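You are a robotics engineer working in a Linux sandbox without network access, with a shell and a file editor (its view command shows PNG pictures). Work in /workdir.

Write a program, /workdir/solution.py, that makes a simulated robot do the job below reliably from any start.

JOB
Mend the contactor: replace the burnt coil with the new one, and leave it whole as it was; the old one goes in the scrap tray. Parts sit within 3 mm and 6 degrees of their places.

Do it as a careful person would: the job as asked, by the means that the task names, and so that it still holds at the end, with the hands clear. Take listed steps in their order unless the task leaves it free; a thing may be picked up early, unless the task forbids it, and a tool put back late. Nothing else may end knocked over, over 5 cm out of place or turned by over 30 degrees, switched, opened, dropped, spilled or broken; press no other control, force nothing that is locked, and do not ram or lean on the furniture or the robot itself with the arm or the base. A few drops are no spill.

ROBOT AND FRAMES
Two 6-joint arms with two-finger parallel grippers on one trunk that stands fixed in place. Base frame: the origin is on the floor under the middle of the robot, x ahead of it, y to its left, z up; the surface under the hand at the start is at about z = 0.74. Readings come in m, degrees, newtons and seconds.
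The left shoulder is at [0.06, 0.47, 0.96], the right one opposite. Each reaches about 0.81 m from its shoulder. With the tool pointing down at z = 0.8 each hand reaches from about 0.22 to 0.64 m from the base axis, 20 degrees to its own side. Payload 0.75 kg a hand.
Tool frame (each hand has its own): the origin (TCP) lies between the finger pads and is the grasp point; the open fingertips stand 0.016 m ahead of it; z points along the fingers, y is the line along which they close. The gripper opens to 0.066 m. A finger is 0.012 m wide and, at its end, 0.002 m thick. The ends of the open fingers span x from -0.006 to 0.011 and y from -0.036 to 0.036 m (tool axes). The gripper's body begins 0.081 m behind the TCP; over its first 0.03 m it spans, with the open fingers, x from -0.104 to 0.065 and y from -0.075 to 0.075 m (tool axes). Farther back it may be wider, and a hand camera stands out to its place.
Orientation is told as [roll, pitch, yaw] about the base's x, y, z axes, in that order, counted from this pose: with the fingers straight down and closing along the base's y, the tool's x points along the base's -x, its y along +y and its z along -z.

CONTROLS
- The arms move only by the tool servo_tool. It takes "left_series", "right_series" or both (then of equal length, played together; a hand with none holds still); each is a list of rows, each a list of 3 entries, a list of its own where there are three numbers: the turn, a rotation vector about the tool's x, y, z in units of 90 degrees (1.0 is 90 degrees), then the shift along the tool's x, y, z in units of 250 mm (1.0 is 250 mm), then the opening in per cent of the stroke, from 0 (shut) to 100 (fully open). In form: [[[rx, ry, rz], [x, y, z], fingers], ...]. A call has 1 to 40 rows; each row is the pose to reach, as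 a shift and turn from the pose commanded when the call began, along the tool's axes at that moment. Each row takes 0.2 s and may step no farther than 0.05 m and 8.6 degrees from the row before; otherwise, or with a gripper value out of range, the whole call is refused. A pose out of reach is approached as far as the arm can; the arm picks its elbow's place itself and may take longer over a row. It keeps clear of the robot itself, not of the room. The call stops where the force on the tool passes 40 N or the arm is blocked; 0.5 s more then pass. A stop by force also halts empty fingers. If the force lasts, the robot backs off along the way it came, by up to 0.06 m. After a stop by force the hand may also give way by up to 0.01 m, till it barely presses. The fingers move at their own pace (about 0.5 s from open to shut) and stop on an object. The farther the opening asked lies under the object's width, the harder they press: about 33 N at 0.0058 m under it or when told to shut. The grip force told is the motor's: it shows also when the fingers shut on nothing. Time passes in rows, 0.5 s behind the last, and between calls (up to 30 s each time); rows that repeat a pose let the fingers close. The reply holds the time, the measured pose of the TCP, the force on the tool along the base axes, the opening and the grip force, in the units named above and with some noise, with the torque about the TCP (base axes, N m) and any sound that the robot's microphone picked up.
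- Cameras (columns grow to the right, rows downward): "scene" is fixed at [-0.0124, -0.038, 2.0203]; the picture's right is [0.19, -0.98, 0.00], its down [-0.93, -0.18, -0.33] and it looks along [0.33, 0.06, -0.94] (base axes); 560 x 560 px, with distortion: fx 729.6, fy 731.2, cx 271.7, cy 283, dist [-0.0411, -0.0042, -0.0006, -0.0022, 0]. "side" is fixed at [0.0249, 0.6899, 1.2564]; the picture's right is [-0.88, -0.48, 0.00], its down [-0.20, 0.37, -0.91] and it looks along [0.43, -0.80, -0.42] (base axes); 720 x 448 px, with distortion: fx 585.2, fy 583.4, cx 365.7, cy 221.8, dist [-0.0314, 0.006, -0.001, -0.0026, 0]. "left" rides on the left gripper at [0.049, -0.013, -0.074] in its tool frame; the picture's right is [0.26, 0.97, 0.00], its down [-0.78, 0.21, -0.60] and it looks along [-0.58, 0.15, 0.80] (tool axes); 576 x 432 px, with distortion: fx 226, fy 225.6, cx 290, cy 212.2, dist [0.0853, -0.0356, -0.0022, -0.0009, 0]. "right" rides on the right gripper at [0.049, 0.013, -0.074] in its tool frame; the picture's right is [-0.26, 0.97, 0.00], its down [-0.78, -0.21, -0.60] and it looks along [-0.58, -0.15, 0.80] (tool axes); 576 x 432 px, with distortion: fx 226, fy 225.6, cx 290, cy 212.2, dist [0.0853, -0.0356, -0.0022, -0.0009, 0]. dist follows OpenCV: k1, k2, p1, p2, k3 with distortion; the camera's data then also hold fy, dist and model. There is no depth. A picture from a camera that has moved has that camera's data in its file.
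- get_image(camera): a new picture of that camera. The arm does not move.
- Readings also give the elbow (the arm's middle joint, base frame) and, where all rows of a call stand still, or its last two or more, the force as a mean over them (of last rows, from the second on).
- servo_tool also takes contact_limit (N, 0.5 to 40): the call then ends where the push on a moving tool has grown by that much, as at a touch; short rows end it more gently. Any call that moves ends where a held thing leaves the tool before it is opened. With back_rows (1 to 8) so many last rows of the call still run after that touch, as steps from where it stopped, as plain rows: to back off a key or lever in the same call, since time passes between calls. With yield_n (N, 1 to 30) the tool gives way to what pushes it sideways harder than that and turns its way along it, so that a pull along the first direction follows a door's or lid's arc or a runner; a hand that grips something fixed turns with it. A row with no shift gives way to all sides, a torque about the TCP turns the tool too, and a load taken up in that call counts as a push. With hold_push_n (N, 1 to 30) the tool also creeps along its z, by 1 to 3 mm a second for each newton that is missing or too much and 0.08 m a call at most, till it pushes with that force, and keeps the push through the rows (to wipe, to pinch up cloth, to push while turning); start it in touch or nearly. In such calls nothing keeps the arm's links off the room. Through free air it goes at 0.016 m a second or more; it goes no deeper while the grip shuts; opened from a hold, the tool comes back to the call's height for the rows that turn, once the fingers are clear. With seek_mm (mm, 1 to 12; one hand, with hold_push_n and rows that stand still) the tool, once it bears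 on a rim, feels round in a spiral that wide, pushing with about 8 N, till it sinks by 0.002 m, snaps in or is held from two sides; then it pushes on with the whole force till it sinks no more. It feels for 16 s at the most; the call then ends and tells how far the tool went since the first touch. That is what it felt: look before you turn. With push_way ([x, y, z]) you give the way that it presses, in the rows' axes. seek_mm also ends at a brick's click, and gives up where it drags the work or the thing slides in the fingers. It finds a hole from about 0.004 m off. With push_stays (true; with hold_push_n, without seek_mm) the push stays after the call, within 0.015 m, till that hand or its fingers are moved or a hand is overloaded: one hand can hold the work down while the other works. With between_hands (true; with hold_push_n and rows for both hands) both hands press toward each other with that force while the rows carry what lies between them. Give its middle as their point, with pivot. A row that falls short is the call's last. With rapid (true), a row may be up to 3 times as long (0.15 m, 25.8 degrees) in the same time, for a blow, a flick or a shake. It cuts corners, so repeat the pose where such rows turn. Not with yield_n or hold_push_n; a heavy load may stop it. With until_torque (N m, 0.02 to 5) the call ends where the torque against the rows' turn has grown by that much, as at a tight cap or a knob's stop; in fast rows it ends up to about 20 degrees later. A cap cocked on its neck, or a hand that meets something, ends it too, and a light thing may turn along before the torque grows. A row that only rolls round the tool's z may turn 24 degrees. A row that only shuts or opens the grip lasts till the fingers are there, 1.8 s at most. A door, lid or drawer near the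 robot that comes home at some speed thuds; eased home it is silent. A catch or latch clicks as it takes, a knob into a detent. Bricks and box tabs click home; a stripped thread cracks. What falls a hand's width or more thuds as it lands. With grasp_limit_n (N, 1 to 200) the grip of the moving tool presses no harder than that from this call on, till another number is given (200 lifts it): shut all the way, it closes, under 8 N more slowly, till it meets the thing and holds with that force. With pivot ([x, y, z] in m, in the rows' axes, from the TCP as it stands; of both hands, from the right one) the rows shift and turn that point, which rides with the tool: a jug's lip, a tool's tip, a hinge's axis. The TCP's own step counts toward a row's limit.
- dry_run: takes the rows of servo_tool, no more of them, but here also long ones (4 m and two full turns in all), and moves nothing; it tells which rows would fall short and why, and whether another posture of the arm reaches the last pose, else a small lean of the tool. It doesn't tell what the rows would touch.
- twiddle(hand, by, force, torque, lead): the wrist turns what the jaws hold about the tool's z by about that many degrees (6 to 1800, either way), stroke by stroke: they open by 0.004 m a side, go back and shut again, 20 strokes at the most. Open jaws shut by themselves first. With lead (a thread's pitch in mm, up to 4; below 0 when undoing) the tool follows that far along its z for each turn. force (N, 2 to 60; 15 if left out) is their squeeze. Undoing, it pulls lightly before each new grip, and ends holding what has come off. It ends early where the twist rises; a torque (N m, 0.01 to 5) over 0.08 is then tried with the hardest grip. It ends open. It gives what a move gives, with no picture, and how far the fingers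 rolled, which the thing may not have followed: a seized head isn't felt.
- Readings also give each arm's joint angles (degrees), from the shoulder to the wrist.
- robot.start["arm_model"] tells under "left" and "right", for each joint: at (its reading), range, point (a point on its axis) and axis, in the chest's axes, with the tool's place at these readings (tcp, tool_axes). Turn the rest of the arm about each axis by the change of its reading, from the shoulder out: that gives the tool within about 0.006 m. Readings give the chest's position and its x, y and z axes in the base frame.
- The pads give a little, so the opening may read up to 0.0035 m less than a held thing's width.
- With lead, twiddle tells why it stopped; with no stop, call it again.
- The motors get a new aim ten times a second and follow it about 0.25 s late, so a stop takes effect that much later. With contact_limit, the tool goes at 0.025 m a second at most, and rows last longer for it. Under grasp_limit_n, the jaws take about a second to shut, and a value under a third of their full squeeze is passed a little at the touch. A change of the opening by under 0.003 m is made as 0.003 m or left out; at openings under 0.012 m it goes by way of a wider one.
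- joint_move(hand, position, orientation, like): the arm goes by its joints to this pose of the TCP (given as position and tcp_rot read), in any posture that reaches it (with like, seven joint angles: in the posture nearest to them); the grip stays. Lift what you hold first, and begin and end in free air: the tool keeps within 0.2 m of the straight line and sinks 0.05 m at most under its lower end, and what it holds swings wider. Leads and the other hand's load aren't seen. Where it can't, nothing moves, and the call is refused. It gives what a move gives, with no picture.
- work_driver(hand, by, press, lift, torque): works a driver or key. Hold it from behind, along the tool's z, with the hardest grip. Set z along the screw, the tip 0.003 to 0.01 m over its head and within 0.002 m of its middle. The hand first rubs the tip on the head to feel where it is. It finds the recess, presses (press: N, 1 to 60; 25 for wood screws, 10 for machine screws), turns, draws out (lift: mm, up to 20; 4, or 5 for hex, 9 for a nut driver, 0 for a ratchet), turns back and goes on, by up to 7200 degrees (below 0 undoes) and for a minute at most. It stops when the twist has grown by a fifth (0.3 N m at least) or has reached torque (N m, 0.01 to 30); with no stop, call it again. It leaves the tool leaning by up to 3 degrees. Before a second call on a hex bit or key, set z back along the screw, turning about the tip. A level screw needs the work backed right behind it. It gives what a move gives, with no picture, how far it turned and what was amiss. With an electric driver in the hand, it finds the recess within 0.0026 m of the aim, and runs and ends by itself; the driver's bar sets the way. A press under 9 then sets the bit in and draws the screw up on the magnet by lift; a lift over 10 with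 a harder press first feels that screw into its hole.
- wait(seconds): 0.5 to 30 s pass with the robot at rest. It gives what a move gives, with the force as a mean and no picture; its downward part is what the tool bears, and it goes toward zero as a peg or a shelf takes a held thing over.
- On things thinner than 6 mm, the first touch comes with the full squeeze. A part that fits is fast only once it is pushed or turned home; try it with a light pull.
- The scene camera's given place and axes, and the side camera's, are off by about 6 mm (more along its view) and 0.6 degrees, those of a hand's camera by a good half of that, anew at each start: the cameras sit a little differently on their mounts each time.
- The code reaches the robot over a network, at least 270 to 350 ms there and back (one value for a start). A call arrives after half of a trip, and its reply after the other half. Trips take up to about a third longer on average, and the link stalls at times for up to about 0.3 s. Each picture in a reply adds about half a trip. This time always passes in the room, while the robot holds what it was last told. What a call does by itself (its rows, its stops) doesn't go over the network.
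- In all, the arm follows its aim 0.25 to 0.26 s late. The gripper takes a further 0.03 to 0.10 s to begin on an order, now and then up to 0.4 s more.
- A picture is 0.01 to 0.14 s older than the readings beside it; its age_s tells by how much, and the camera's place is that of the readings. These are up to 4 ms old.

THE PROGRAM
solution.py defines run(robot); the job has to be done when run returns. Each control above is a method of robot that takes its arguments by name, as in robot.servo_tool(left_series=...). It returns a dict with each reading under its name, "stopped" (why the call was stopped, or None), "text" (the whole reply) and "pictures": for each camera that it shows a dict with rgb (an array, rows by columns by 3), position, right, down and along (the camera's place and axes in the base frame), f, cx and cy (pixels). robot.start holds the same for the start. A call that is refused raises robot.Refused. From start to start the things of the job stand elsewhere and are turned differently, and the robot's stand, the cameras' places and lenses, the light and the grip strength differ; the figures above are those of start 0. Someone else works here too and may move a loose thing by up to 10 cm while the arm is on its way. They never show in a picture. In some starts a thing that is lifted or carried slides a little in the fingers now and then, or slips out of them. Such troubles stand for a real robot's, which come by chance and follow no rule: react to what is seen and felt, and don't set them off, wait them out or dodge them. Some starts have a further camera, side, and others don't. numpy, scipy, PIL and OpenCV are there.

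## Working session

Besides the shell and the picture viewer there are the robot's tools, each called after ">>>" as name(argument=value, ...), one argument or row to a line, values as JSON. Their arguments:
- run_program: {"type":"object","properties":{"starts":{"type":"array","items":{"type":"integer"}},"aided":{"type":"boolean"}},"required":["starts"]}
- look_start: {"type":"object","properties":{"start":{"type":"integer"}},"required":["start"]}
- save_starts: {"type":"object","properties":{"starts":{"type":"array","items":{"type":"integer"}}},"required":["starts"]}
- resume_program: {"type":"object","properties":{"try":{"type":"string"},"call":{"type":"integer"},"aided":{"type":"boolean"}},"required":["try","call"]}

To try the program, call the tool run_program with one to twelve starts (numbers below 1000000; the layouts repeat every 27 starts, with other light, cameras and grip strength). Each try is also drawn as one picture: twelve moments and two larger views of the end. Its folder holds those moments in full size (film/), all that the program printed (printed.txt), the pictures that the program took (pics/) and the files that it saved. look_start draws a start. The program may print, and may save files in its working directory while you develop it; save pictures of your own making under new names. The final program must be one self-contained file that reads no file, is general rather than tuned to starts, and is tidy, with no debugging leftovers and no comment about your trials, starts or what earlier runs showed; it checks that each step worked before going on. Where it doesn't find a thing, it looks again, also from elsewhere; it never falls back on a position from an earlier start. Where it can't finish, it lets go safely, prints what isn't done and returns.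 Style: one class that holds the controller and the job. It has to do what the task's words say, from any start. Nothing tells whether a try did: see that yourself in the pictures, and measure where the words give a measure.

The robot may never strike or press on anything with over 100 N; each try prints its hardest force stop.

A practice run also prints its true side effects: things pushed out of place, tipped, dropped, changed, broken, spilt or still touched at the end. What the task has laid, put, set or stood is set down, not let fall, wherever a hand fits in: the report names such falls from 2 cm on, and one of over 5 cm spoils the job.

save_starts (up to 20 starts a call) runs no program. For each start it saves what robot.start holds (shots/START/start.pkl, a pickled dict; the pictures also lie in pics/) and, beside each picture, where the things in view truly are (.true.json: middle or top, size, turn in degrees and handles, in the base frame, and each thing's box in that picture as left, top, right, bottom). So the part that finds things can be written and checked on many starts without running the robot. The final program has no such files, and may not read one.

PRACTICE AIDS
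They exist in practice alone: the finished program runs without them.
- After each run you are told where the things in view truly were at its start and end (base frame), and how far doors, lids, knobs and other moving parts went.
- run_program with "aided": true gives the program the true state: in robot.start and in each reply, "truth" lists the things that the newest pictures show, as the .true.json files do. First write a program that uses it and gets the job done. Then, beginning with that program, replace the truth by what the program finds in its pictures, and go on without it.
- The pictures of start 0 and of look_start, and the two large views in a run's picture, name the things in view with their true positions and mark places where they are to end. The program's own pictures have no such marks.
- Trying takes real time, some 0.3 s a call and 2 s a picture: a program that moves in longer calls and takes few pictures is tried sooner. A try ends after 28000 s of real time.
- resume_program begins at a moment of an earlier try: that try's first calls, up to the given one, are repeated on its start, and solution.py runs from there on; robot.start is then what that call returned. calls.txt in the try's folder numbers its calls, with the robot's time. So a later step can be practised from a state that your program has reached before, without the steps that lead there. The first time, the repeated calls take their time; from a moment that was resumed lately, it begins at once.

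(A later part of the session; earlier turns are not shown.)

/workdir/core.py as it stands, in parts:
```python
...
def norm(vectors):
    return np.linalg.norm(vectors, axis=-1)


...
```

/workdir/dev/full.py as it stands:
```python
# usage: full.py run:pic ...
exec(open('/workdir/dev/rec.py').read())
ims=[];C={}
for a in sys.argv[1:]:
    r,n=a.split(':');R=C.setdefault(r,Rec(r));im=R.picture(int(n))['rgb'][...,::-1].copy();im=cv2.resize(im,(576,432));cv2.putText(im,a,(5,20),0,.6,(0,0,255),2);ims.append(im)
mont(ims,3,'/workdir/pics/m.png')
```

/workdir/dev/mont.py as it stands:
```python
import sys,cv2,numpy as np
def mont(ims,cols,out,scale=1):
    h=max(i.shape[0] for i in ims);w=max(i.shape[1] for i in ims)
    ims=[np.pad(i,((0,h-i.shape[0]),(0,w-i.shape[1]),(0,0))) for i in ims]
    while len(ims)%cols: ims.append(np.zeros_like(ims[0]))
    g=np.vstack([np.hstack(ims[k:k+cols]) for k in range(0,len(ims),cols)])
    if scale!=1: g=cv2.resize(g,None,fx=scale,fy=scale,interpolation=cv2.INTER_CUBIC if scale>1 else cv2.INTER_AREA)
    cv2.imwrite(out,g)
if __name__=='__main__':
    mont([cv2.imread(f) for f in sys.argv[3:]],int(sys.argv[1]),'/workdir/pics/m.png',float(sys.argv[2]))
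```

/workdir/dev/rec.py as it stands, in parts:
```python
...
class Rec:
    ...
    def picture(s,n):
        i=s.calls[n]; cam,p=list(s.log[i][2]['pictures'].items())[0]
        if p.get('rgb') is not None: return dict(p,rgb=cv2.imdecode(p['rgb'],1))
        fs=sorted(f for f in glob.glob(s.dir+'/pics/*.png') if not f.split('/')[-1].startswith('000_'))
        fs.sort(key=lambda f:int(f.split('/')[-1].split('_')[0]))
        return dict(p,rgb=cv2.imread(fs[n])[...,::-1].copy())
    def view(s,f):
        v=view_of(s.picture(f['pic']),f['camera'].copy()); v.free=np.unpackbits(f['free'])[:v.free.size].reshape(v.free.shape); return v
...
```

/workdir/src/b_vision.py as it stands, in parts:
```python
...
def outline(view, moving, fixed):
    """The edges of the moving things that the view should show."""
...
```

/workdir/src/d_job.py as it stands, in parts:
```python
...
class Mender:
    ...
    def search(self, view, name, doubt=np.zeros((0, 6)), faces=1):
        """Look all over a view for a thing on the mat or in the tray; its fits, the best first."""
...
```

View /workdir/runs/036_start120/film.png

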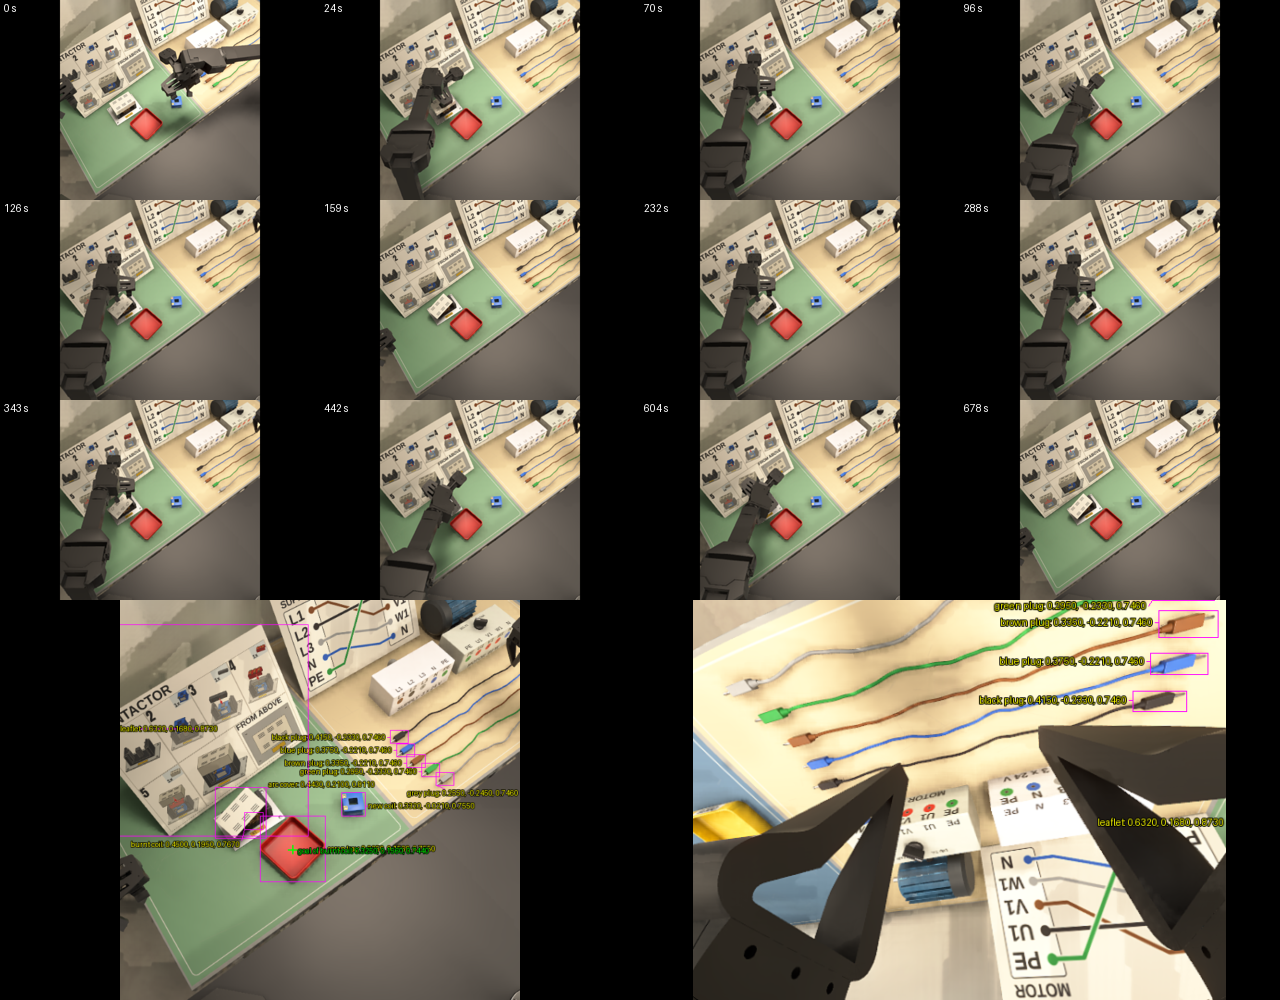

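```bash
cd /workdir && grep -n "PLAN burnt" runs/036_start121/log.txt | head -3 | cut -c1-200; awk '/PLAN burnt/{c++} c>=1' runs/036_start121/log.txt | grep -v " mv " | head -90 | cut -c1-200
```

```text
99:t=117 call 71 p13 PLAN burnt coil->tray left via=tray up=[0. 0. 1.]>[0. 0. 1.] from [544.91 201.89 780.84] lean 30 span 0.513 roll 89 to [528.19  55.   772.84] lean 30 span 0.526 roll -12
t=117 call 71 p13 PLAN burnt coil->tray left via=tray up=[0. 0. 1.]>[0. 0. 1.] from [544.91 201.89 780.84] lean 30 span 0.513 roll 89 to [528.19  55.   772.84] lean 30 span 0.526 roll -12
   fit p13 ['base', 'burnt coil'] s=0.75 n=880 u=0.8 d=[-0.29 -2.2   1.8 ] r=[-0.44  0.44 -0.5 ]
   fit p13 ['base', 'burnt coil', 'cover', 'carrier', 'armature'] s=0.70 n=1046 u=0.1 d=[-0.02  0.02  0.05] r=[ 0.01  0.03 -0.03]
   fit p13 ['base', 'burnt coil', 'cover', 'carrier', 'armature'] s=0.63 n=983 u=0.1 d=[-0.    0.01  0.05] r=[-0.    0.03 -0.02]
   fit p14 ['base', 'burnt coil'] s=0.75 n=838 u=0.6 d=[-0.46  1.11 -0.17] r=[ 0.13  0.1  -0.01]
   fit p14 ['base', 'burnt coil', 'cover', 'carrier', 'armature'] s=0.70 n=955 u=0.2 d=[-0.01 -0.01  0.01] r=[ 0.07  0.08 -0.03]
   fit p14 ['base', 'burnt coil', 'cover', 'carrier', 'armature'] s=0.60 n=876 u=0.1 d=[ 0.06 -0.06  0.01] r=[0.05 0.03 0.01]
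  t=136 descend touch=False e=[-1.78  0.29 -1.82] F=[-9.9, 3.6, 5.8]
  t=141 grip 47.6 F=[-5.6, 0.8, -1.2] skew=[ 0.41 -3.62 -2.01] off=[-6.27  0.08  0.62]
  t=146 call 86 HEARD None STOP stopped in row 18 (left hand): the held thing left the tool; the commanded pose is now the measured one F=[-3.2, 2.2, -2.3] w=0.0
Trouble: the burnt coil left the fingers.
   fit p15 ['burnt coil'] s=0.44 n=142 u=1.0 d=[4.85 7.39 0.  ] r=[0.   0.   1.25]
   fit p15 ['burnt coil'] s=0.34 n=72 u=1.1 d=[-0.6  10.25  0.01] r=[-0.   -0.    0.28]
   fit p15 ['burnt coil'] s=0.22 n=159 u=2.1 d=[13.2  14.93  0.02] r=[-0.    0.   -0.02]
  t=156 p15 SEARCH burnt coil 0.44/142 [347.94 471.56] up=[0. 0. 1.]; 0.34/72 [704.27 510.79] up=[0. 0. 1.]; 0.22/159 [636.83 509.98] up=[0. 0. 1.];
   fit p16 ['base'] s=0.87 n=746 u=0.9 d=[ 5.18  3.16 -2.58] r=[ 0.02 -0.84  0.88]
   fit p16 ['burnt coil'] s=0.39 n=350 u=2.7 d=[ -1.59 -11.72   1.54] r=[ 3.88 -3.25  6.03]
  t=162 p16 PERCH burnt coil 0.00
   fit p17 ['burnt coil'] s=0.16 n=52 u=0.2 d=[ 0.46 -2.67 -3.49] r=[ 0.11  0.42 -0.28]
   fit p17 ['burnt coil'] s=0.51 n=201 u=2.5 d=[ 20.68 -14.87   5.12] r=[ 2.54 -1.49  0.3 ]
   fit p17 ['burnt coil'] s=0.50 n=216 u=1.6 d=[12.42 -3.97  1.66] r=[ 2.72 -0.81  0.27]
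   fit none ['burnt coil']
  t=174 p17 SEARCH burnt coil 0.50/216 [415.66 483.47] up=[0. 1. 0.]; 0.16/52 [732.74 337.75] up=[0. 1. 0.];
   fit p18 ['burnt coil'] s=0.27 n=155 u=2.3 d=[20.85 10.11  0.66] r=[ 0.34 -0.61  0.45]
   fit p18 ['burnt coil'] s=0.36 n=190 u=2.1 d=[-13.97 -13.3    1.31] r=[-0.68  0.43  3.55]
   fit p18 ['burnt coil'] s=0.37 n=106 u=2.4 d=[-27.2   15.26  -6.93] r=[ 0.91  1.18 -0.75]
   fit p18 ['burnt coil'] s=0.25 n=164 u=2.8 d=[22.61 17.29  1.48] r=[ 0.18 -0.86  1.04]
  t=187 p18 SEARCH burnt coil 0.37/106 [583.94  65.79] up=[ 0. -1.  0.]; 0.36/190 [542.84  93.  ] up=[-1.  0.  0.]; 0.27/155 [530.51 133.35] up=[-1.  0.  0.]; 0.25/164 [556.29  68.21] up=[ 0. -1.  0.]
   fit p19 ['burnt coil'] s=0.23 n=240 u=2.5 d=[-11.19  26.51 -15.78] r=[ 3.38  0.73 -5.03]
   fit p19 ['burnt coil'] s=0.24 n=162 u=2.4 d=[-14.39  24.9  -14.17] r=[ 3.1   0.53 -4.61]
   fit p19 ['burnt coil'] s=0.31 n=201 u=2.5 d=[ -5.24  28.91 -14.22] r=[ 3.37  0.06 -4.15]
   fit none ['burnt coil']
  t=202 p19 SEARCH burnt coil
   fit p20 ['burnt coil'] s=0.22 n=154 u=1.9 d=[  9.77 -15.54   9.64] r=[-2.16 -0.13  5.43]
   fit p20 ['burnt coil'] s=0.18 n=208 u=1.9 d=[-22.09 -13.19   0.28] r=[-0.2   0.24 -2.4 ]
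   fit p20 ['burnt coil'] s=0.19 n=198 u=1.6 d=[ 11.38 -10.37   7.49] r=[-0.96 -1.52 -4.29]
   fit none ['burnt coil']
  t=217 p20 SEARCH burnt coil 0.22/154 [662.97 321.76] up=[1. 0. 0.]; 0.19/198 [679.58 326.39] up=[1. 0. 0.]; 0.18/208 [690.55 331.52] up=[-1.  0.  0.];
   fit p21 ['burnt coil'] s=0.40 n=99 u=1.4 d=[ -7.98 -10.8    1.92] r=[-0.26  0.46  0.41]
   fit p21 ['burnt coil'] s=0.41 n=191 u=0.6 d=[ 4.91  0.69 -1.82] r=[-0.05 -0.25 -0.01]
   fit p21 ['burnt coil'] s=0.39 n=223 u=0.7 d=[ 4.43  2.72 -2.12] r=[-0.01 -0.23 -0.13]
   fit p21 ['burnt coil'] s=0.27 n=164 u=1.7 d=[ -5.66 -17.68   3.24] r=[-0.99 -0.29 -0.41]
  t=234 p21 SEARCH burnt coil 0.41/191 [296.   133.97] up=[-1.  0.  0.]; 0.40/99 [279.5  135.81] up=[ 0. -1.  0.]; 0.39/223 [296.   119.38] up=[-1.  0.  0.];
   fit p22 ['burnt coil'] s=0.45 n=156 u=2.7 d=[ 19.73 -11.23   1.3 ] r=[-0.84 -1.01  7.29]
   fit p22 ['burnt coil'] s=0.41 n=156 u=1.7 d=[ 2.19 -7.96 -2.44] r=[-1.01 -0.06  6.82]
   fit p22 ['burnt coil'] s=0.46 n=132 u=2.6 d=[-33.69   9.26  -7.08] r=[ 0.84  1.14 -0.3 ]
   fit p22 ['burnt coil'] s=0.30 n=147 u=1.3 d=[12.6   3.05 -0.27] r=[0.13 0.19 2.11]
  t=251 p22 SEARCH burnt coil 0.46/132 [582.1   71.51] up=[ 0. -1.  0.]; 0.45/156 [579.2  255.23] up=[-1.  0.  0.]; 0.41/156 [584.68 258.59] up=[-1.  0.  0.]; 0.30/147 [546.28  53.98] up=[-1.  0.  0.]
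   fit p23 ['burnt coil'] s=0.15 n=195 u=0.6 d=[5.76 2.76 1.83] r=[ 0.22 -0.47 -1.63]
   fit p23 ['burnt coil'] s=0.28 n=221 u=0.6 d=[ 2.56 -2.84  2.39] r=[ 0.02  0.18 -0.06]
   fit p23 ['burnt coil'] s=0.44 n=104 u=1.3 d=[-17.85   4.92 -12.7 ] r=[0.74 1.58 0.63]
   fit p23 ['burnt coil'] s=0.38 n=91 u=2.1 d=[22.79 20.75 -2.22] r=[ 0.79 -0.25  1.52]
  t=267 p23 SEARCH burnt coil 0.44/104 [603.47  54.35] up=[-1.  0.  0.]; 0.38/91 [556.47  71.67] up=[0. 1. 0.];
   fit p24 ['burnt coil'] s=0.17 n=241 u=1.5 d=[-14.1    4.81   0.37] r=[0.12 0.12 1.01]
   fit p24 ['burnt coil'] s=0.26 n=269 u=1.4 d=[-13.97  -1.34  -0.81] r=[-0.12  0.12  0.85]
   fit p24 ['burnt coil'] s=0.38 n=135 u=0.4 d=[-2.26  2.76  1.  ] r=[-0.03 -0.14  1.05]
   fit none ['burnt coil']
  t=284 p24 SEARCH burnt coil
   mount right 0.99 [ 48.54  14.49 -73.68]
   fit p25 ['burnt coil'] s=0.32 n=42 u=2.0 d=[ 54.83 -46.77  -4.02] r=[-1.19 -1.18 -4.82]
   fit p25 ['burnt coil'] s=0.22 n=209 u=0.5 d=[ 5.16 -1.48  1.6 ] r=[ 0.21  0.13 -0.43]
   fit p25 ['burnt coil'] s=0.25 n=246 u=0.8 d=[4.46 4.62 3.27] r=[ 0.27  0.87 -0.76]
   fit p25 ['burnt coil'] s=0.43 n=132 u=1.2 d=[ 9.59 -2.18 14.46] r=[ 0.04 -3.18  0.89]
  t=302 p25 SEARCH burnt coil 0.43/132 [543.27  48.74] up=[-1.  0.  0.]; 0.32/42 [724.32 425.57] up=[0. 1. 0.]; 0.22/209 [295.48 -47.14] up=[ 0. -1.  0.]; 0.25/246 [294.24 -59.43] up=[-1.  0.  0.];
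   fit p26 ['burnt coil'] s=0.32 n=42 u=1.4 d=[  9.77 -20.28   7.61] r=[-1.9  -1.39 -0.47]
   fit p26 ['burnt coil'] s=0.38 n=125 u=2.4 d=[ 4.54 37.54  7.69] r=[ 2.6  -1.45  5.9 ]
   fit p26 ['burnt coil'] s=0.36 n=95 u=0.3 d=[0.06 5.41 1.95] r=[ 0.54  0.09 -0.36]
   fit p26 ['burnt coil'] s=0.51 n=147 u=1.5 d=[26.03  5.08  6.39] r=[ 0.68 -1.92 -0.82]
  t=320 p26 SEARCH burnt coil 0.51/147 [559.71  56.  ] up=[ 0. -1.  0.]; 0.36/95 [748.11 156.2 ] up=[-1.  0.  0.]; 0.32/42 [ 509.31 -241.45] up=[0. 1. 0.];
   fit p27 ['burnt coil'] s=0.41 n=157 u=1.2 d=[3.72 5.05 3.06] r=[-2.13 -0.1   4.61]
   fit p27 ['burnt coil'] s=0.53 n=98 u=0.8 d=[-3.73  6.56 -0.23] r=[0.61 0.32 3.81]
   fit p27 ['burnt coil'] s=0.37 n=172 u=1.1 d=[-11.35   6.05  -0.91] r=[0.49 0.51 0.28]
   fit none ['burnt coil']
  t=340 p27 SEARCH burnt coil 0.53/98 [514.47 498.85] up=[0. 1. 0.]; 0.41/157 [722.68 351.86] up=[1. 0. 0.]; 0.37/172 [277.13 353.7 ] up=[-1.  0.  0.];
   fit p28 ['burnt coil'] s=0.26 n=82 u=1.1 d=[ 5.24 -5.84  4.  ] r=[-0.33 -0.61  3.77]
   fit p28 ['burnt coil'] s=0.19 n=122 u=0.9 d=[7.94 4.61 2.27] r=[ 0.01 -0.48 -1.89]
   fit p28 ['burnt coil'] s=0.64 n=119 u=2.2 d=[-3.74 16.43  1.1 ] r=[ 0.12 -0.21  9.08]
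   fit none ['burnt coil']
  t=352 p28 SEARCH burnt coil 0.64/119 [619.82 504.33] up=[0. 1. 0.]; 0.26/82 [746.75 338.38] up=[-1.  0.  0.]; 0.19/122 [676.62 346.61] up=[ 0. -1.  0.];
   fit none ['burnt coil']
   fit p29 ['burnt coil'] s=0.25 n=231 u=2.4 d=[ 34.1  -13.77   1.38] r=[-1.11 -1.94  0.86]
   fit p29 ['burnt coil'] s=0.22 n=218 u=1.5 d=[-6.69 17.5  -2.2 ] r=[ 1.2  -1.75 -0.56]
   fit p29 ['burnt coil'] s=0.52 n=158 u=1.6 d=[ 11.31 -20.4   17.56] r=[ 1.32 -2.63 -0.7 ]
  t=365 p29 SEARCH burnt coil 0.52/158 [544.99  30.52] up=[ 0. -1.  0.]; 0.22/218 [ 285.87 -161.12] up=[0. 1. 0.];
   fit p30 ['burnt coil'] s=0.27 n=161 u=1.3 d=[18.17 -7.84  3.29] r=[-0.49 -2.09 -0.45]
   fit p30 ['burnt coil'] s=0.37 n=247 u=1.7 d=[  8.2  -20.51  -1.94] r=[-1.68 -3.18 -0.36]
   fit p30 ['burnt coil'] s=0.29 n=209 u=1.8 d=[ 11.18 -23.68  -2.12] r=[-0.98 -1.29 -0.54]
   fit none ['burnt coil']
  t=385 p30 SEARCH burnt coil 0.37/247 [ 442.98 -242.26] up=[-1.  0.  0.];
Trouble: the burnt coil was not found.
```

View /workdir/runs/036_start121/film.png

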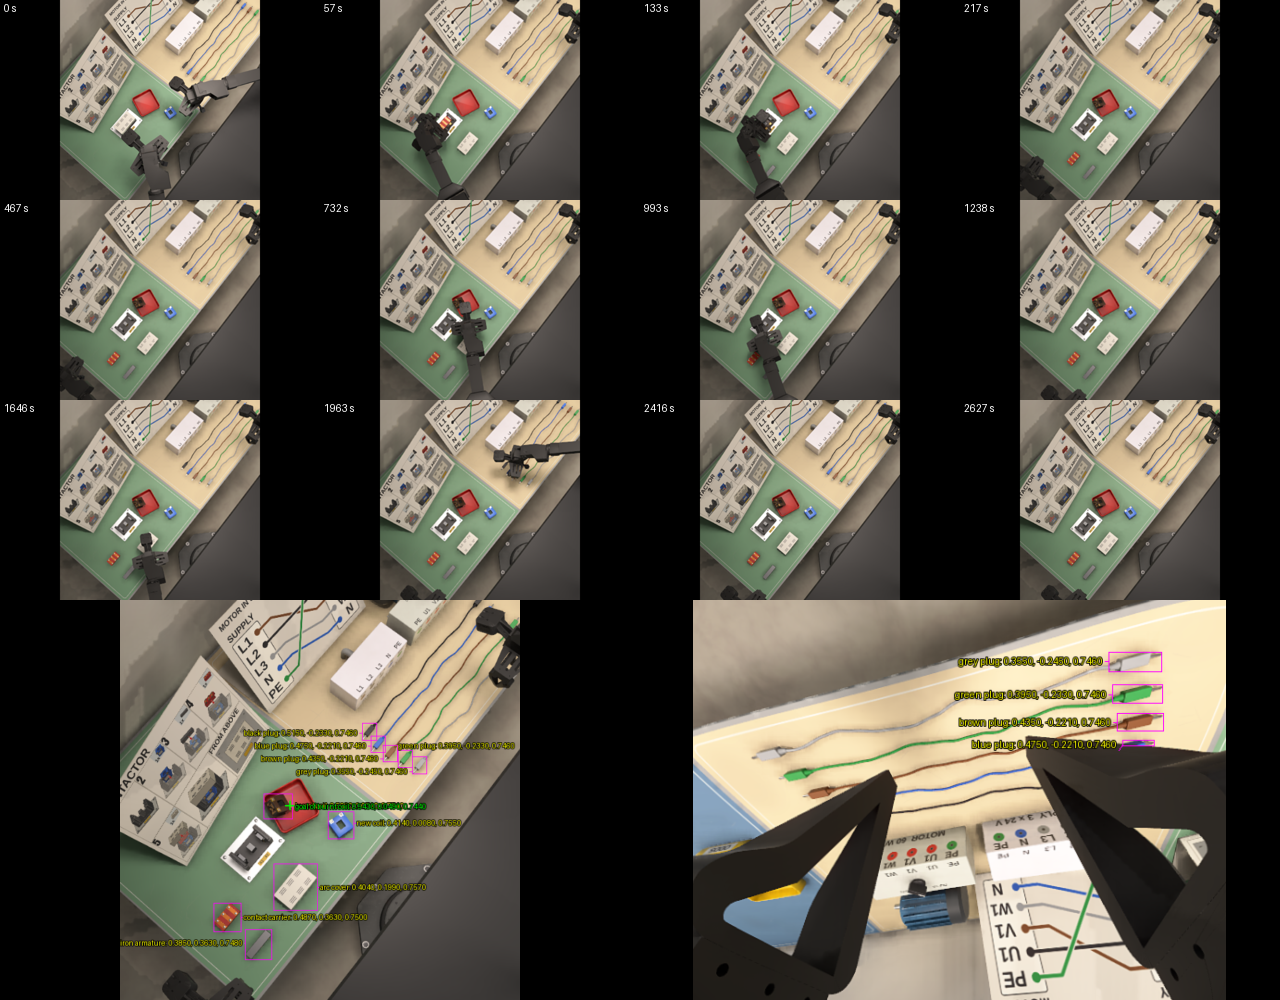

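```bash
cd /workdir && cat > dev/slips.py <<'E'
import glob,re,sys
for f in sorted(sum([glob.glob(f'runs/{p}/log.txt') for p in sys.argv[1:]],[])):
    L=open(f).read().split('\n'); last=''
    for i,l in enumerate(L):
        if 'PLAN' in l: last=l
        if l.startswith('Trouble') and 'left the fingers' in l:
            call=[re.search(r'call (\d+)',x).group(1) for x in L[max(0,i-3):i] if 'STOP' in x]
            nxt=next((x for x in L[i:] if 'PLAN' in x),'')
            tr=0
            for x in L[i+1:]:
                if 'PLAN' in x and l.split('the ')[1].split(' left')[0] not in x: break
                tr+=x.startswith('Trouble')
            m=re.search(r'PLAN (.*?) (left|right) via=(\w+) up=(\[.*?\]).* from (\[.*?\])',nxt)
            print(f.split('/')[1],call,re.search(r'PLAN (.*?) (left|right)',last).group(1),'|',m and (m.group(1),m.group(4),m.group(5)),'troubles',tr)
E
python3 dev/slips.py '01[6-9]_*' '02*' '03*'
```

```text
016_start16 ['105'] new coil->seat | None troubles 1
016_start7 ['127'] new coil->seat | None troubles 0
017_start17 ['86'] burnt coil->tray | ('burnt coil->tray', '[ 0. -0.  1.]', '[446.25 198.37 782.05]') troubles 0
017_start26 ['17'] cover->aside | ('carrier->aside', '[0. 0. 1.]', '[445.22  88.27 817.16]') troubles 0
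017_start7 ['140'] armature->seat | ('armature->seat', '[1. 0. 0.]', '[300.54 131.14 764.5 ]') troubles 0
018_start30 ['38'] carrier->aside | ('armature->aside', '[0. 0. 1.]', '[347.88  -1.81 810.13]') troubles 0
018_start37 ['108'] new coil->seat | ('new coil->seat', '[0. 0. 1.]', '[337.66  18.07 770.  ]') troubles 0
020_start42 ['246'] carrier->seat | ('carrier->seat', '[0. 0. 1.]', '[347.01 183.85 763.77]') troubles 0
020_start43 ['65'] armature->aside | ('burnt coil->tray', '[0. 0. 1.]', '[387.35  40.76 780.84]') troubles 0
022_start58 ['166'] armature->seat | ('armature->seat', '[0. 0. 1.]', '[352.97 303.47 764.16]') troubles 0
022_start60 ['63'] armature->aside | ('burnt coil->tray', '[0. 0. 1.]', '[352.91  39.25 781.77]') troubles 0
023_start65 ['38'] carrier->aside | ('armature->aside', '[0. 0. 1.]', '[500.5   97.99 809.47]') troubles 0
023_start69 ['57'] armature->aside | ('burnt coil->tray', '[0. 0. 1.]', '[456.23  53.01 781.77]') troubles 0
028_start74 ['18'] cover->aside | ('carrier->aside', '[0. 0. 1.]', '[443.61  44.15 816.77]') troubles 0
028_start74 ['198'] new coil->seat | ('new coil->seat', '[0. 0. 1.]', '[309.37 -42.83 769.77]') troubles 0
028_start74 ['283'] carrier->seat | ('carrier->seat', '[0. 0. 1.]', '[434.22 161.62 763.77]') troubles 0
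028_start75 ['212'] carrier->seat | ('carrier->seat', '[0. 0. 1.]', '[449.09 176.47 763.77]') troubles 0
028_start76 ['243'] armature->seat | ('armature->seat', '[0. 0. 1.]', '[512.97 186.02 764.16]') troubles 0
028_start79 ['18'] cover->aside | ('carrier->aside', '[0. 0. 1.]', '[502.78 147.87 817.16]') troubles 0
028_start80 ['60'] armature->aside | ('armature->aside', '[-0. -0.  1.]', '[461.62  86.72 810.22]') troubles 0
033_start138 ['116'] new coil->seat | ('new coil->seat', '[0. 0. 1.]', '[ 295.4  -118.16  770.16]') troubles 0
033_start96 ['165'] armature->seat | ('armature->seat', '[1. 0. 0.]', '[533.91 254.77 764.5 ]') troubles 1
033_start97 ['154'] armature->seat | ('armature->seat', '[0. 0. 1.]', '[485.47 227.94 764.16]') troubles 0
035_start103 ['221'] cover->seat | ('cover->seat', '[0. 0. 1.]', '[404.14 242.74 770.15]') troubles 0
035_start104 ['137'] new coil->seat | ('new coil->seat', '[0. 0. 1.]', '[312.46  94.85 770.  ]') troubles 0
035_start106 ['194'] armature->seat | ('armature->seat', '[0. 0. 1.]', '[359.37 318.94 764.16]') troubles 0
036_start117 ['110'] burnt coil->tray | ('burnt coil->tray', '[0. 0. 1.]', '[316.09  -7.56 770.15]') troubles 0
036_start117 ['259'] cover->seat | ('cover->seat', '[0. 0. 1.]', '[298.99 163.64 770.15]') troubles 0
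036_start120 ['15'] cover->aside | ('cover->aside', '[ 0.4 -0.3  0.9]', '[435.42 205.57 824.63]') troubles 11
036_start121 ['86'] burnt coil->tray | None troubles 11
```

```bash
cd /workdir && python3 dev/full.py 036_start121:15 036_start121:16 036_start121:18 036_start121:22 036_start121:25 036_start121:26
```

```text
(no output)
```

View /workdir/pics/m.png

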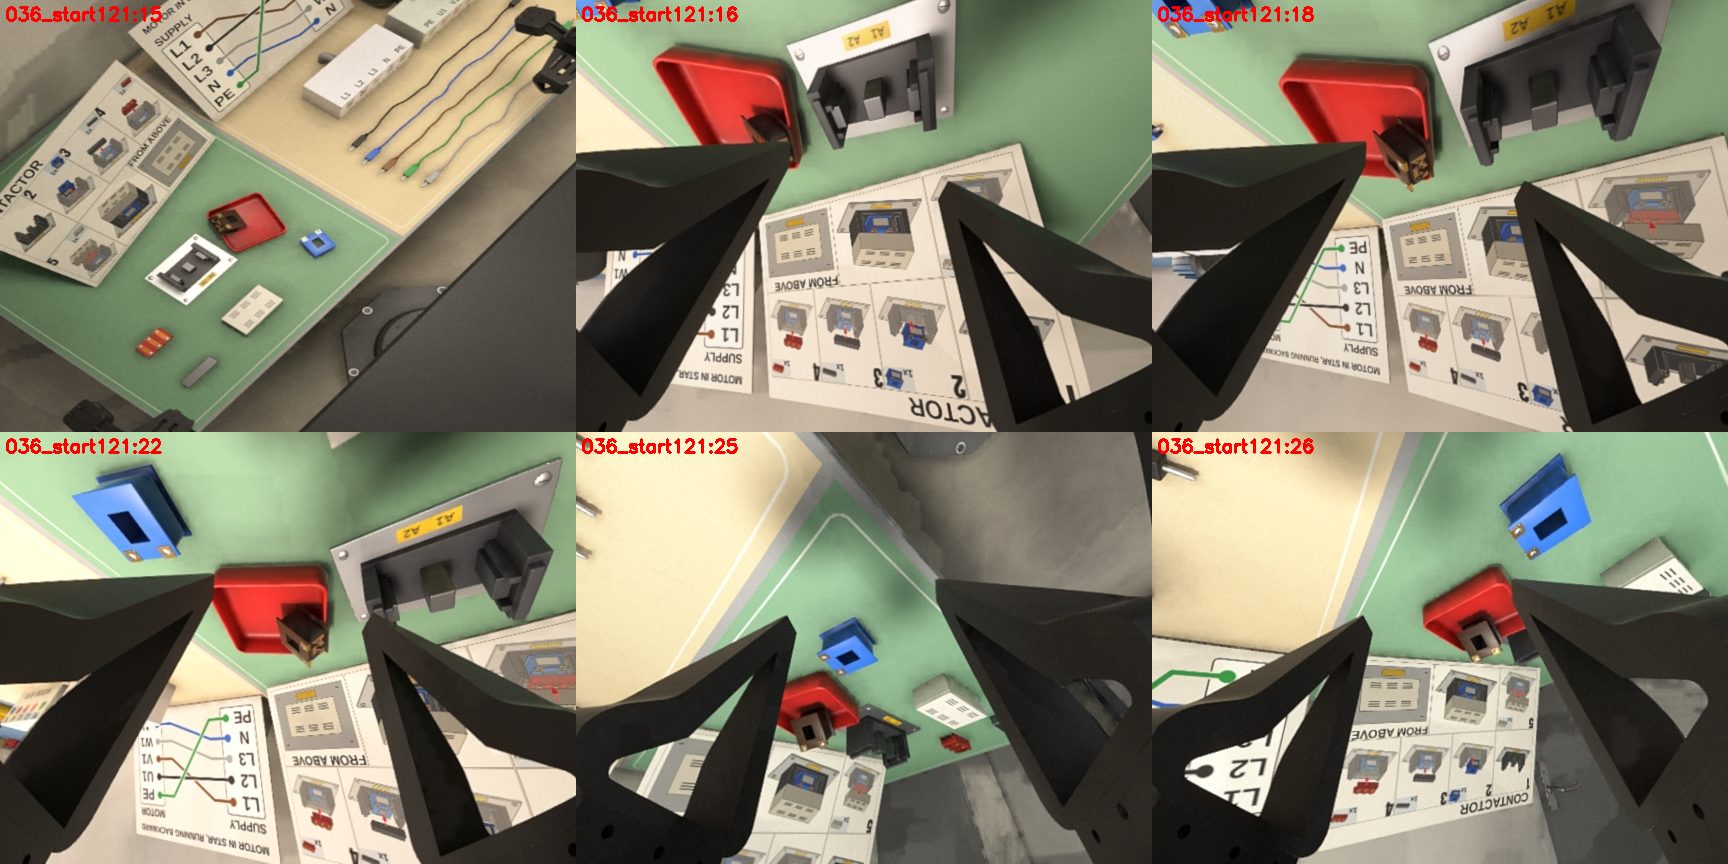

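```bash
cd /workdir && cat > dev/so1.py <<'E'
# test set for the any-orientation search: hover views and first approach views with a good recorded fit
exec(open('/workdir/dev/rec.py').read())
S=[]
for d in sorted(glob.glob('/workdir/runs/03[0356]_*')+glob.glob('/workdir/runs/028_*')):
    if d.endswith(('121','120')): continue
    R=Rec(d.split('/')[-1]); seen=set()
    for f in R.fits:
        if not f['found'] or len(f['found']['poses'])!=1 or f['camera'][2,3]>1.5: continue
        name=list(f['found']['poses'])[0]
        if name in('tray','base') or len(f['guesses'])<20 or f['found']['score']<.7 or (f['pic'],name) in seen: continue
        at=f['found']['poses'][name]; v=R.view(f); e=outline(v,{name:at},f['fixed'])
        if e.weights.sum()<130: continue
        seen.add((f['pic'],name))
        S.append(dict(run=d.split('/')[-1],pic=f['pic'],name=name,at=at,fixed=f['fixed'],camera=f['camera'],free=f['free'],picture=R.picture(f['pic']),score=f['found']['score']))
        print(S[-1]['run'],f['pic'],name,round(f['found']['score'],2),round(e.weights.sum()),round(norm(at[:3,3]-f['camera'][:3,3])*1000))
pickle.dump(S,open('/workdir/dev/so.pkl','wb'))
E
python3 dev/so1.py
```

```text
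028_start74 4 cover 0.98 731 200
028_start74 28 new coil 0.86 445 191
028_start74 38 new coil 0.79 306 190
028_start74 56 carrier 0.84 276 202
028_start75 42 carrier 0.77 285 201
028_start78 38 carrier 0.94 290 202
028_start79 7 cover 0.75 260 261
030_start84 34 carrier 0.82 329 199
030_start87 36 carrier 0.8 318 206
030_start89 23 new coil 0.82 355 194
030_start90 20 burnt coil 0.87 310 203
033_start100 32 carrier 0.95 352 192
033_start138 22 new coil 0.87 379 202
033_start96 31 armature 0.88 202 202
033_start96 34 armature 0.95 182 207
033_start97 28 armature 0.72 173 203
033_start99 24 burnt coil 0.84 141 274
035_start103 41 cover 0.96 701 203
035_start104 25 new coil 0.87 367 204
035_start105 20 burnt coil 0.83 315 203
035_start106 34 armature 0.84 187 198
035_start107 37 carrier 0.81 343 199
036_start107 20 burnt coil 0.87 307 195
036_start115 26 armature 0.93 194 207
036_start117 20 burnt coil 0.94 201 200
036_start117 49 cover 0.96 720 201
036_start119 27 new coil 0.89 270 204
036_start124 19 new coil 0.86 300 220
```

```bash
cd /workdir && wc -l src/*.py && cat src/a_geometry.py
```

```text
  178 src/a_geometry.py
  286 src/b_vision.py
  195 src/c_hand.py
  818 src/d_job.py
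 1477 total
"""Mend a contactor: open it, swap its burnt coil for the new one and close it again.

Every thing is known as a set of coloured boxes. The scene camera finds the things, and the hand
cameras fit their edges to a fraction of a millimetre for each grasp and each insertion.
Lengths are in metres and angles in radians, except in the tables of shapes (millimetres).
"""
from contextlib import suppress
from functools import partial
from types import SimpleNamespace

import cv2
import numpy as np
from scipy.spatial.transform import Rotation

MM, DEG = 0.001, np.pi / 180
TABLE = 0.74
UP = np.array([0.0, 0.0, 1.0])


# ---------------------------------------------------------------- poses (4 x 4, or stacks of them)

def pose(rotvec=(0, 0, 0), position=(0, 0, 0)):
    rotvec, position = np.broadcast_arrays(np.array(rotvec, float), np.array(position, float))
    out = np.zeros(rotvec.shape[:-1] + (4, 4))
    turns = Rotation.from_rotvec(rotvec.reshape(-1, 3).copy()).as_matrix()
    out[..., :3, :3] = turns.reshape(rotvec.shape + (3,))
    out[..., :3, 3], out[..., 3, 3] = position, 1
    return out


def turn(axis, angle):
    return pose(np.multiply.outer(angle, np.eye(3)["xyz".index(axis)]))


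def shift(position):
    return pose(position=position)


def raised(at, height):
    return shift(np.multiply.outer(height, UP)) @ at


def about(point, rotvec):
    """A turn about an axis through the point."""
    return pose(rotvec, point) @ shift(-np.asarray(point))


def inverse(at):
    return np.linalg.inv(at)


def apply(at, points):
    return points @ np.swapaxes(at[..., :3, :3], -1, -2) + at[..., None, :3, 3]


def rotvec_of(at):
    return Rotation.from_matrix(at[..., :3, :3]).as_rotvec()


def angle_between(a, b):
    return np.linalg.norm(rotvec_of(inverse(a) @ b), axis=-1)


def norm(vectors):
    return np.linalg.norm(vectors, axis=-1)


# ---------------------------------------------------------------- the things

COLOURS = dict(mat=(135, 175, 135), shade=(62, 90, 62), steel=(205, 200, 200), pale=(190, 182, 168),
               dark=(62, 60, 60), iron=(105, 102, 100), red=(175, 48, 38), copper=(150, 92, 40),
               brass=(210, 168, 72), brown=(84, 58, 42), blue=(58, 105, 185), beige=(235, 212, 170),
               pink=(250, 135, 120), azure=(135, 165, 235))
TONES = {name: np.sqrt(np.array(rgb, np.float32) + 8) for name, rgb in COLOURS.items()}


def boxes(colour, x, y, z):
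    """Boxes mirrored about x = 0 and y = 0; a span is a half width, or (inner, outer)."""
    def spans(span):
        return [(-span, span)] if np.isscalar(span) else [span, (-span[1], -span[0])]
    return [(colour, sx, sy, z) for sx in spans(x) for sy in spans(y)]


def body(parts, colours, symmetry, pinch=0.0, seat=0.0, rim=0.0, crisp=None):
    """A thing made of boxes, with points along its edges.

    colours are those by which it is spotted, symmetry the number of its like turns about z, pinch
    the height of the fingertips on it, seat the height of its foot in the contactor and rim the
    height at which its foot would land if it missed its guides. Of a rounded thing, crisp picks
    the points at which an edge shows.
    """
    spans = np.array([part[1:] for part in parts], float)
    low, high = spans[..., 0], spans[..., 1]
    paint = np.array([-1] + [list(TONES).index(part[0]) for part in parts])

    def paint_at(points):
        inside = ((points[:, None] > low) & (points[:, None] < high)).all(2)
        return paint[(inside * np.arange(1, len(parts) + 1)).max(1)]

    points, ways = [], []
    for span in spans:
        for axis in np.flatnonzero(span[:, 1] - span[:, 0] >= 3):
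            count = int((span[axis, 1] - span[axis, 0]) / 2)
            way, u, v = np.roll(np.eye(3), -axis, 0)
            along = np.outer(np.linspace(*span[axis], 2 * count + 1)[1::2], way)
            for corner in [u * i + v * j for i in u @ span for j in v @ span]:
                a, b, c, d = (paint_at(along + corner + 0.06 * (i * u + j * v))
                              for i in (-1, 1) for j in (-1, 1))
                flat = (a == b) & (c == d) | (a == c) & (b == d)
                edge = ~flat & (np.min([a, b, c, d], 0) < 0) & (crisp(along + corner) if crisp else True)
                points.append((along + corner)[edge])
                ways.append(np.tile(way, (edge.sum(), 1)))
    points, first = np.unique(np.vstack(points).round(1), axis=0, return_index=True)
    half = np.array([high[:, 0].max(), high[:, 1].max(), high[:, 2].max() / 2]).round() * MM
    return SimpleNamespace(low=low * MM, high=high * MM, points=points * MM,
                           tones=np.array([TONES[part[0]] for part in parts]),
                           ways=np.vstack(ways)[first], half=half, middle=half[2] * UP,
                           colours=colours, symmetry=symmetry,
                           pinch=pinch * MM, seat=seat * MM, rim=rim * MM)


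def coil(*colours):
    """A coil; its terminals lie toward -x, as does the contactor's label."""
    colour = colours[0]
    bobbin = [box for x, y, z in ((24, 23, (0.3, 2.3)), (20.6, 19.5, (2.3, 28)), (24, 23, (28, 30)))
              for box in boxes(colour, (10.5, x), y, z) + boxes(colour, 10.5, (8.5, y), z)]
    terminals = [("brass", (-24.2, -15.1), y, (30, 31.2)) for y in ((-20, -10.2), (10.2, 20))]
    return body(bobbin + terminals, colours, 1, pinch=12, seat=12, rim=46)


BODIES = {
    "base": body(boxes("steel", 50, 70, (0, 4)) + [("brass", (-44.1, -33.4), (-20, 20), (3, 4.02))]
                 + boxes("dark", 28, 50.1, (4, 12)) + boxes("dark", 28, (39, 50.1), (12, 52))
                 + boxes("dark", 23.5, (39, 45.7), (52, 57.7))
                 + boxes("dark", (11, 15.3), (32.5, 39), (12, 54))
                 + boxes("iron", 10, (29.3, 38), (12, 46.1)) + boxes("iron", 9.6, 7.5, (12, 46.1)),
                 ("steel", "pale"), 1),
    "cover": body(boxes("pale", 28, 50, (30, 33)) + boxes("pale", (24.5, 28), 50, (0, 30))
                  + boxes("pale", 24.5, (46.5, 50), (0, 30))
                  + [box for x in (12.1, 16.2, 20.2) for y in (9, (19, 37))
                     for box in boxes("dark", (x - 0.8, x + 0.8), y, (32, 33.02))],
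                  ("steel", "pale"), 2, pinch=12, seat=52, rim=58),
    "carrier": body(boxes("red", 16, 31.3, (9, 17.5)) + boxes("red", (10.8, 16), 31.3, (0, 9))
                    + [box for y in (5, (16, 25.6)) for box in boxes("red", 16, y, (17.5, 20.49))
                       + boxes("copper", 16, y, (20.49, 20.5))],
                    ("red", "copper", "pink", "brown"), 2, pinch=6, seat=53, rim=62),
    "armature": body(boxes("shade", 9.9, 37.9, (0.3, 15.69)) + boxes("iron", 9.9, 37.9, (15.69, 15.7))
                     + [box for y in (1.8, (24.4, 28)) for box in boxes("copper", 9.92, y, (6.2, 9.8))],
                     ("iron", "dark", "steel", "pale"), 2, pinch=6, seat=46.1, rim=58),
    "burnt coil": coil("brown", "dark"),
    "new coil": coil("blue", "azure"),
    "tray": body(boxes("red", 48, 48, (0, 4)) + boxes("red", (49.9, 50), 50, (4, 30))
                 + boxes("red", 50, (49.9, 50), (4, 30))
                 + boxes("red", (50, 54), 54, (29.9, 30)) + boxes("red", 50, (50, 54), (29.9, 30)),
                 ("red", "pink"), 4,
                 crisp=lambda p: (np.abs(p[:, :2]).min(1) < 44) & (np.abs(p[:, 2] - 15) > 14)),
}
TRAY_FLOOR = 4 * MM
# The turns and flips that leave a coil's outline much the same.
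COIL_LIKES = np.array([about(15 * MM * UP, (flip, 0, 0)) @ turn("z", quarter * np.pi / 2)
                       for flip in (0, np.pi) for quarter in range(4)])


def corners(low, high):
    """The eight corners of each box."""
    picks = np.array([[i, j, k] for i in (0, 1) for j in (0, 1) for k in (0, 1)], bool)
    return np.where(picks, high[..., None, :], low[..., None, :])


def hull_of(name):
    """The corners of the box round a thing, those at its foot coming at the even places."""
    return corners(BODIES[name].middle - BODIES[name].half, BODIES[name].middle + BODIES[name].half)


def middle_of(name, at):
    return apply(at, BODIES[name].middle[None])[..., 0, :]
```

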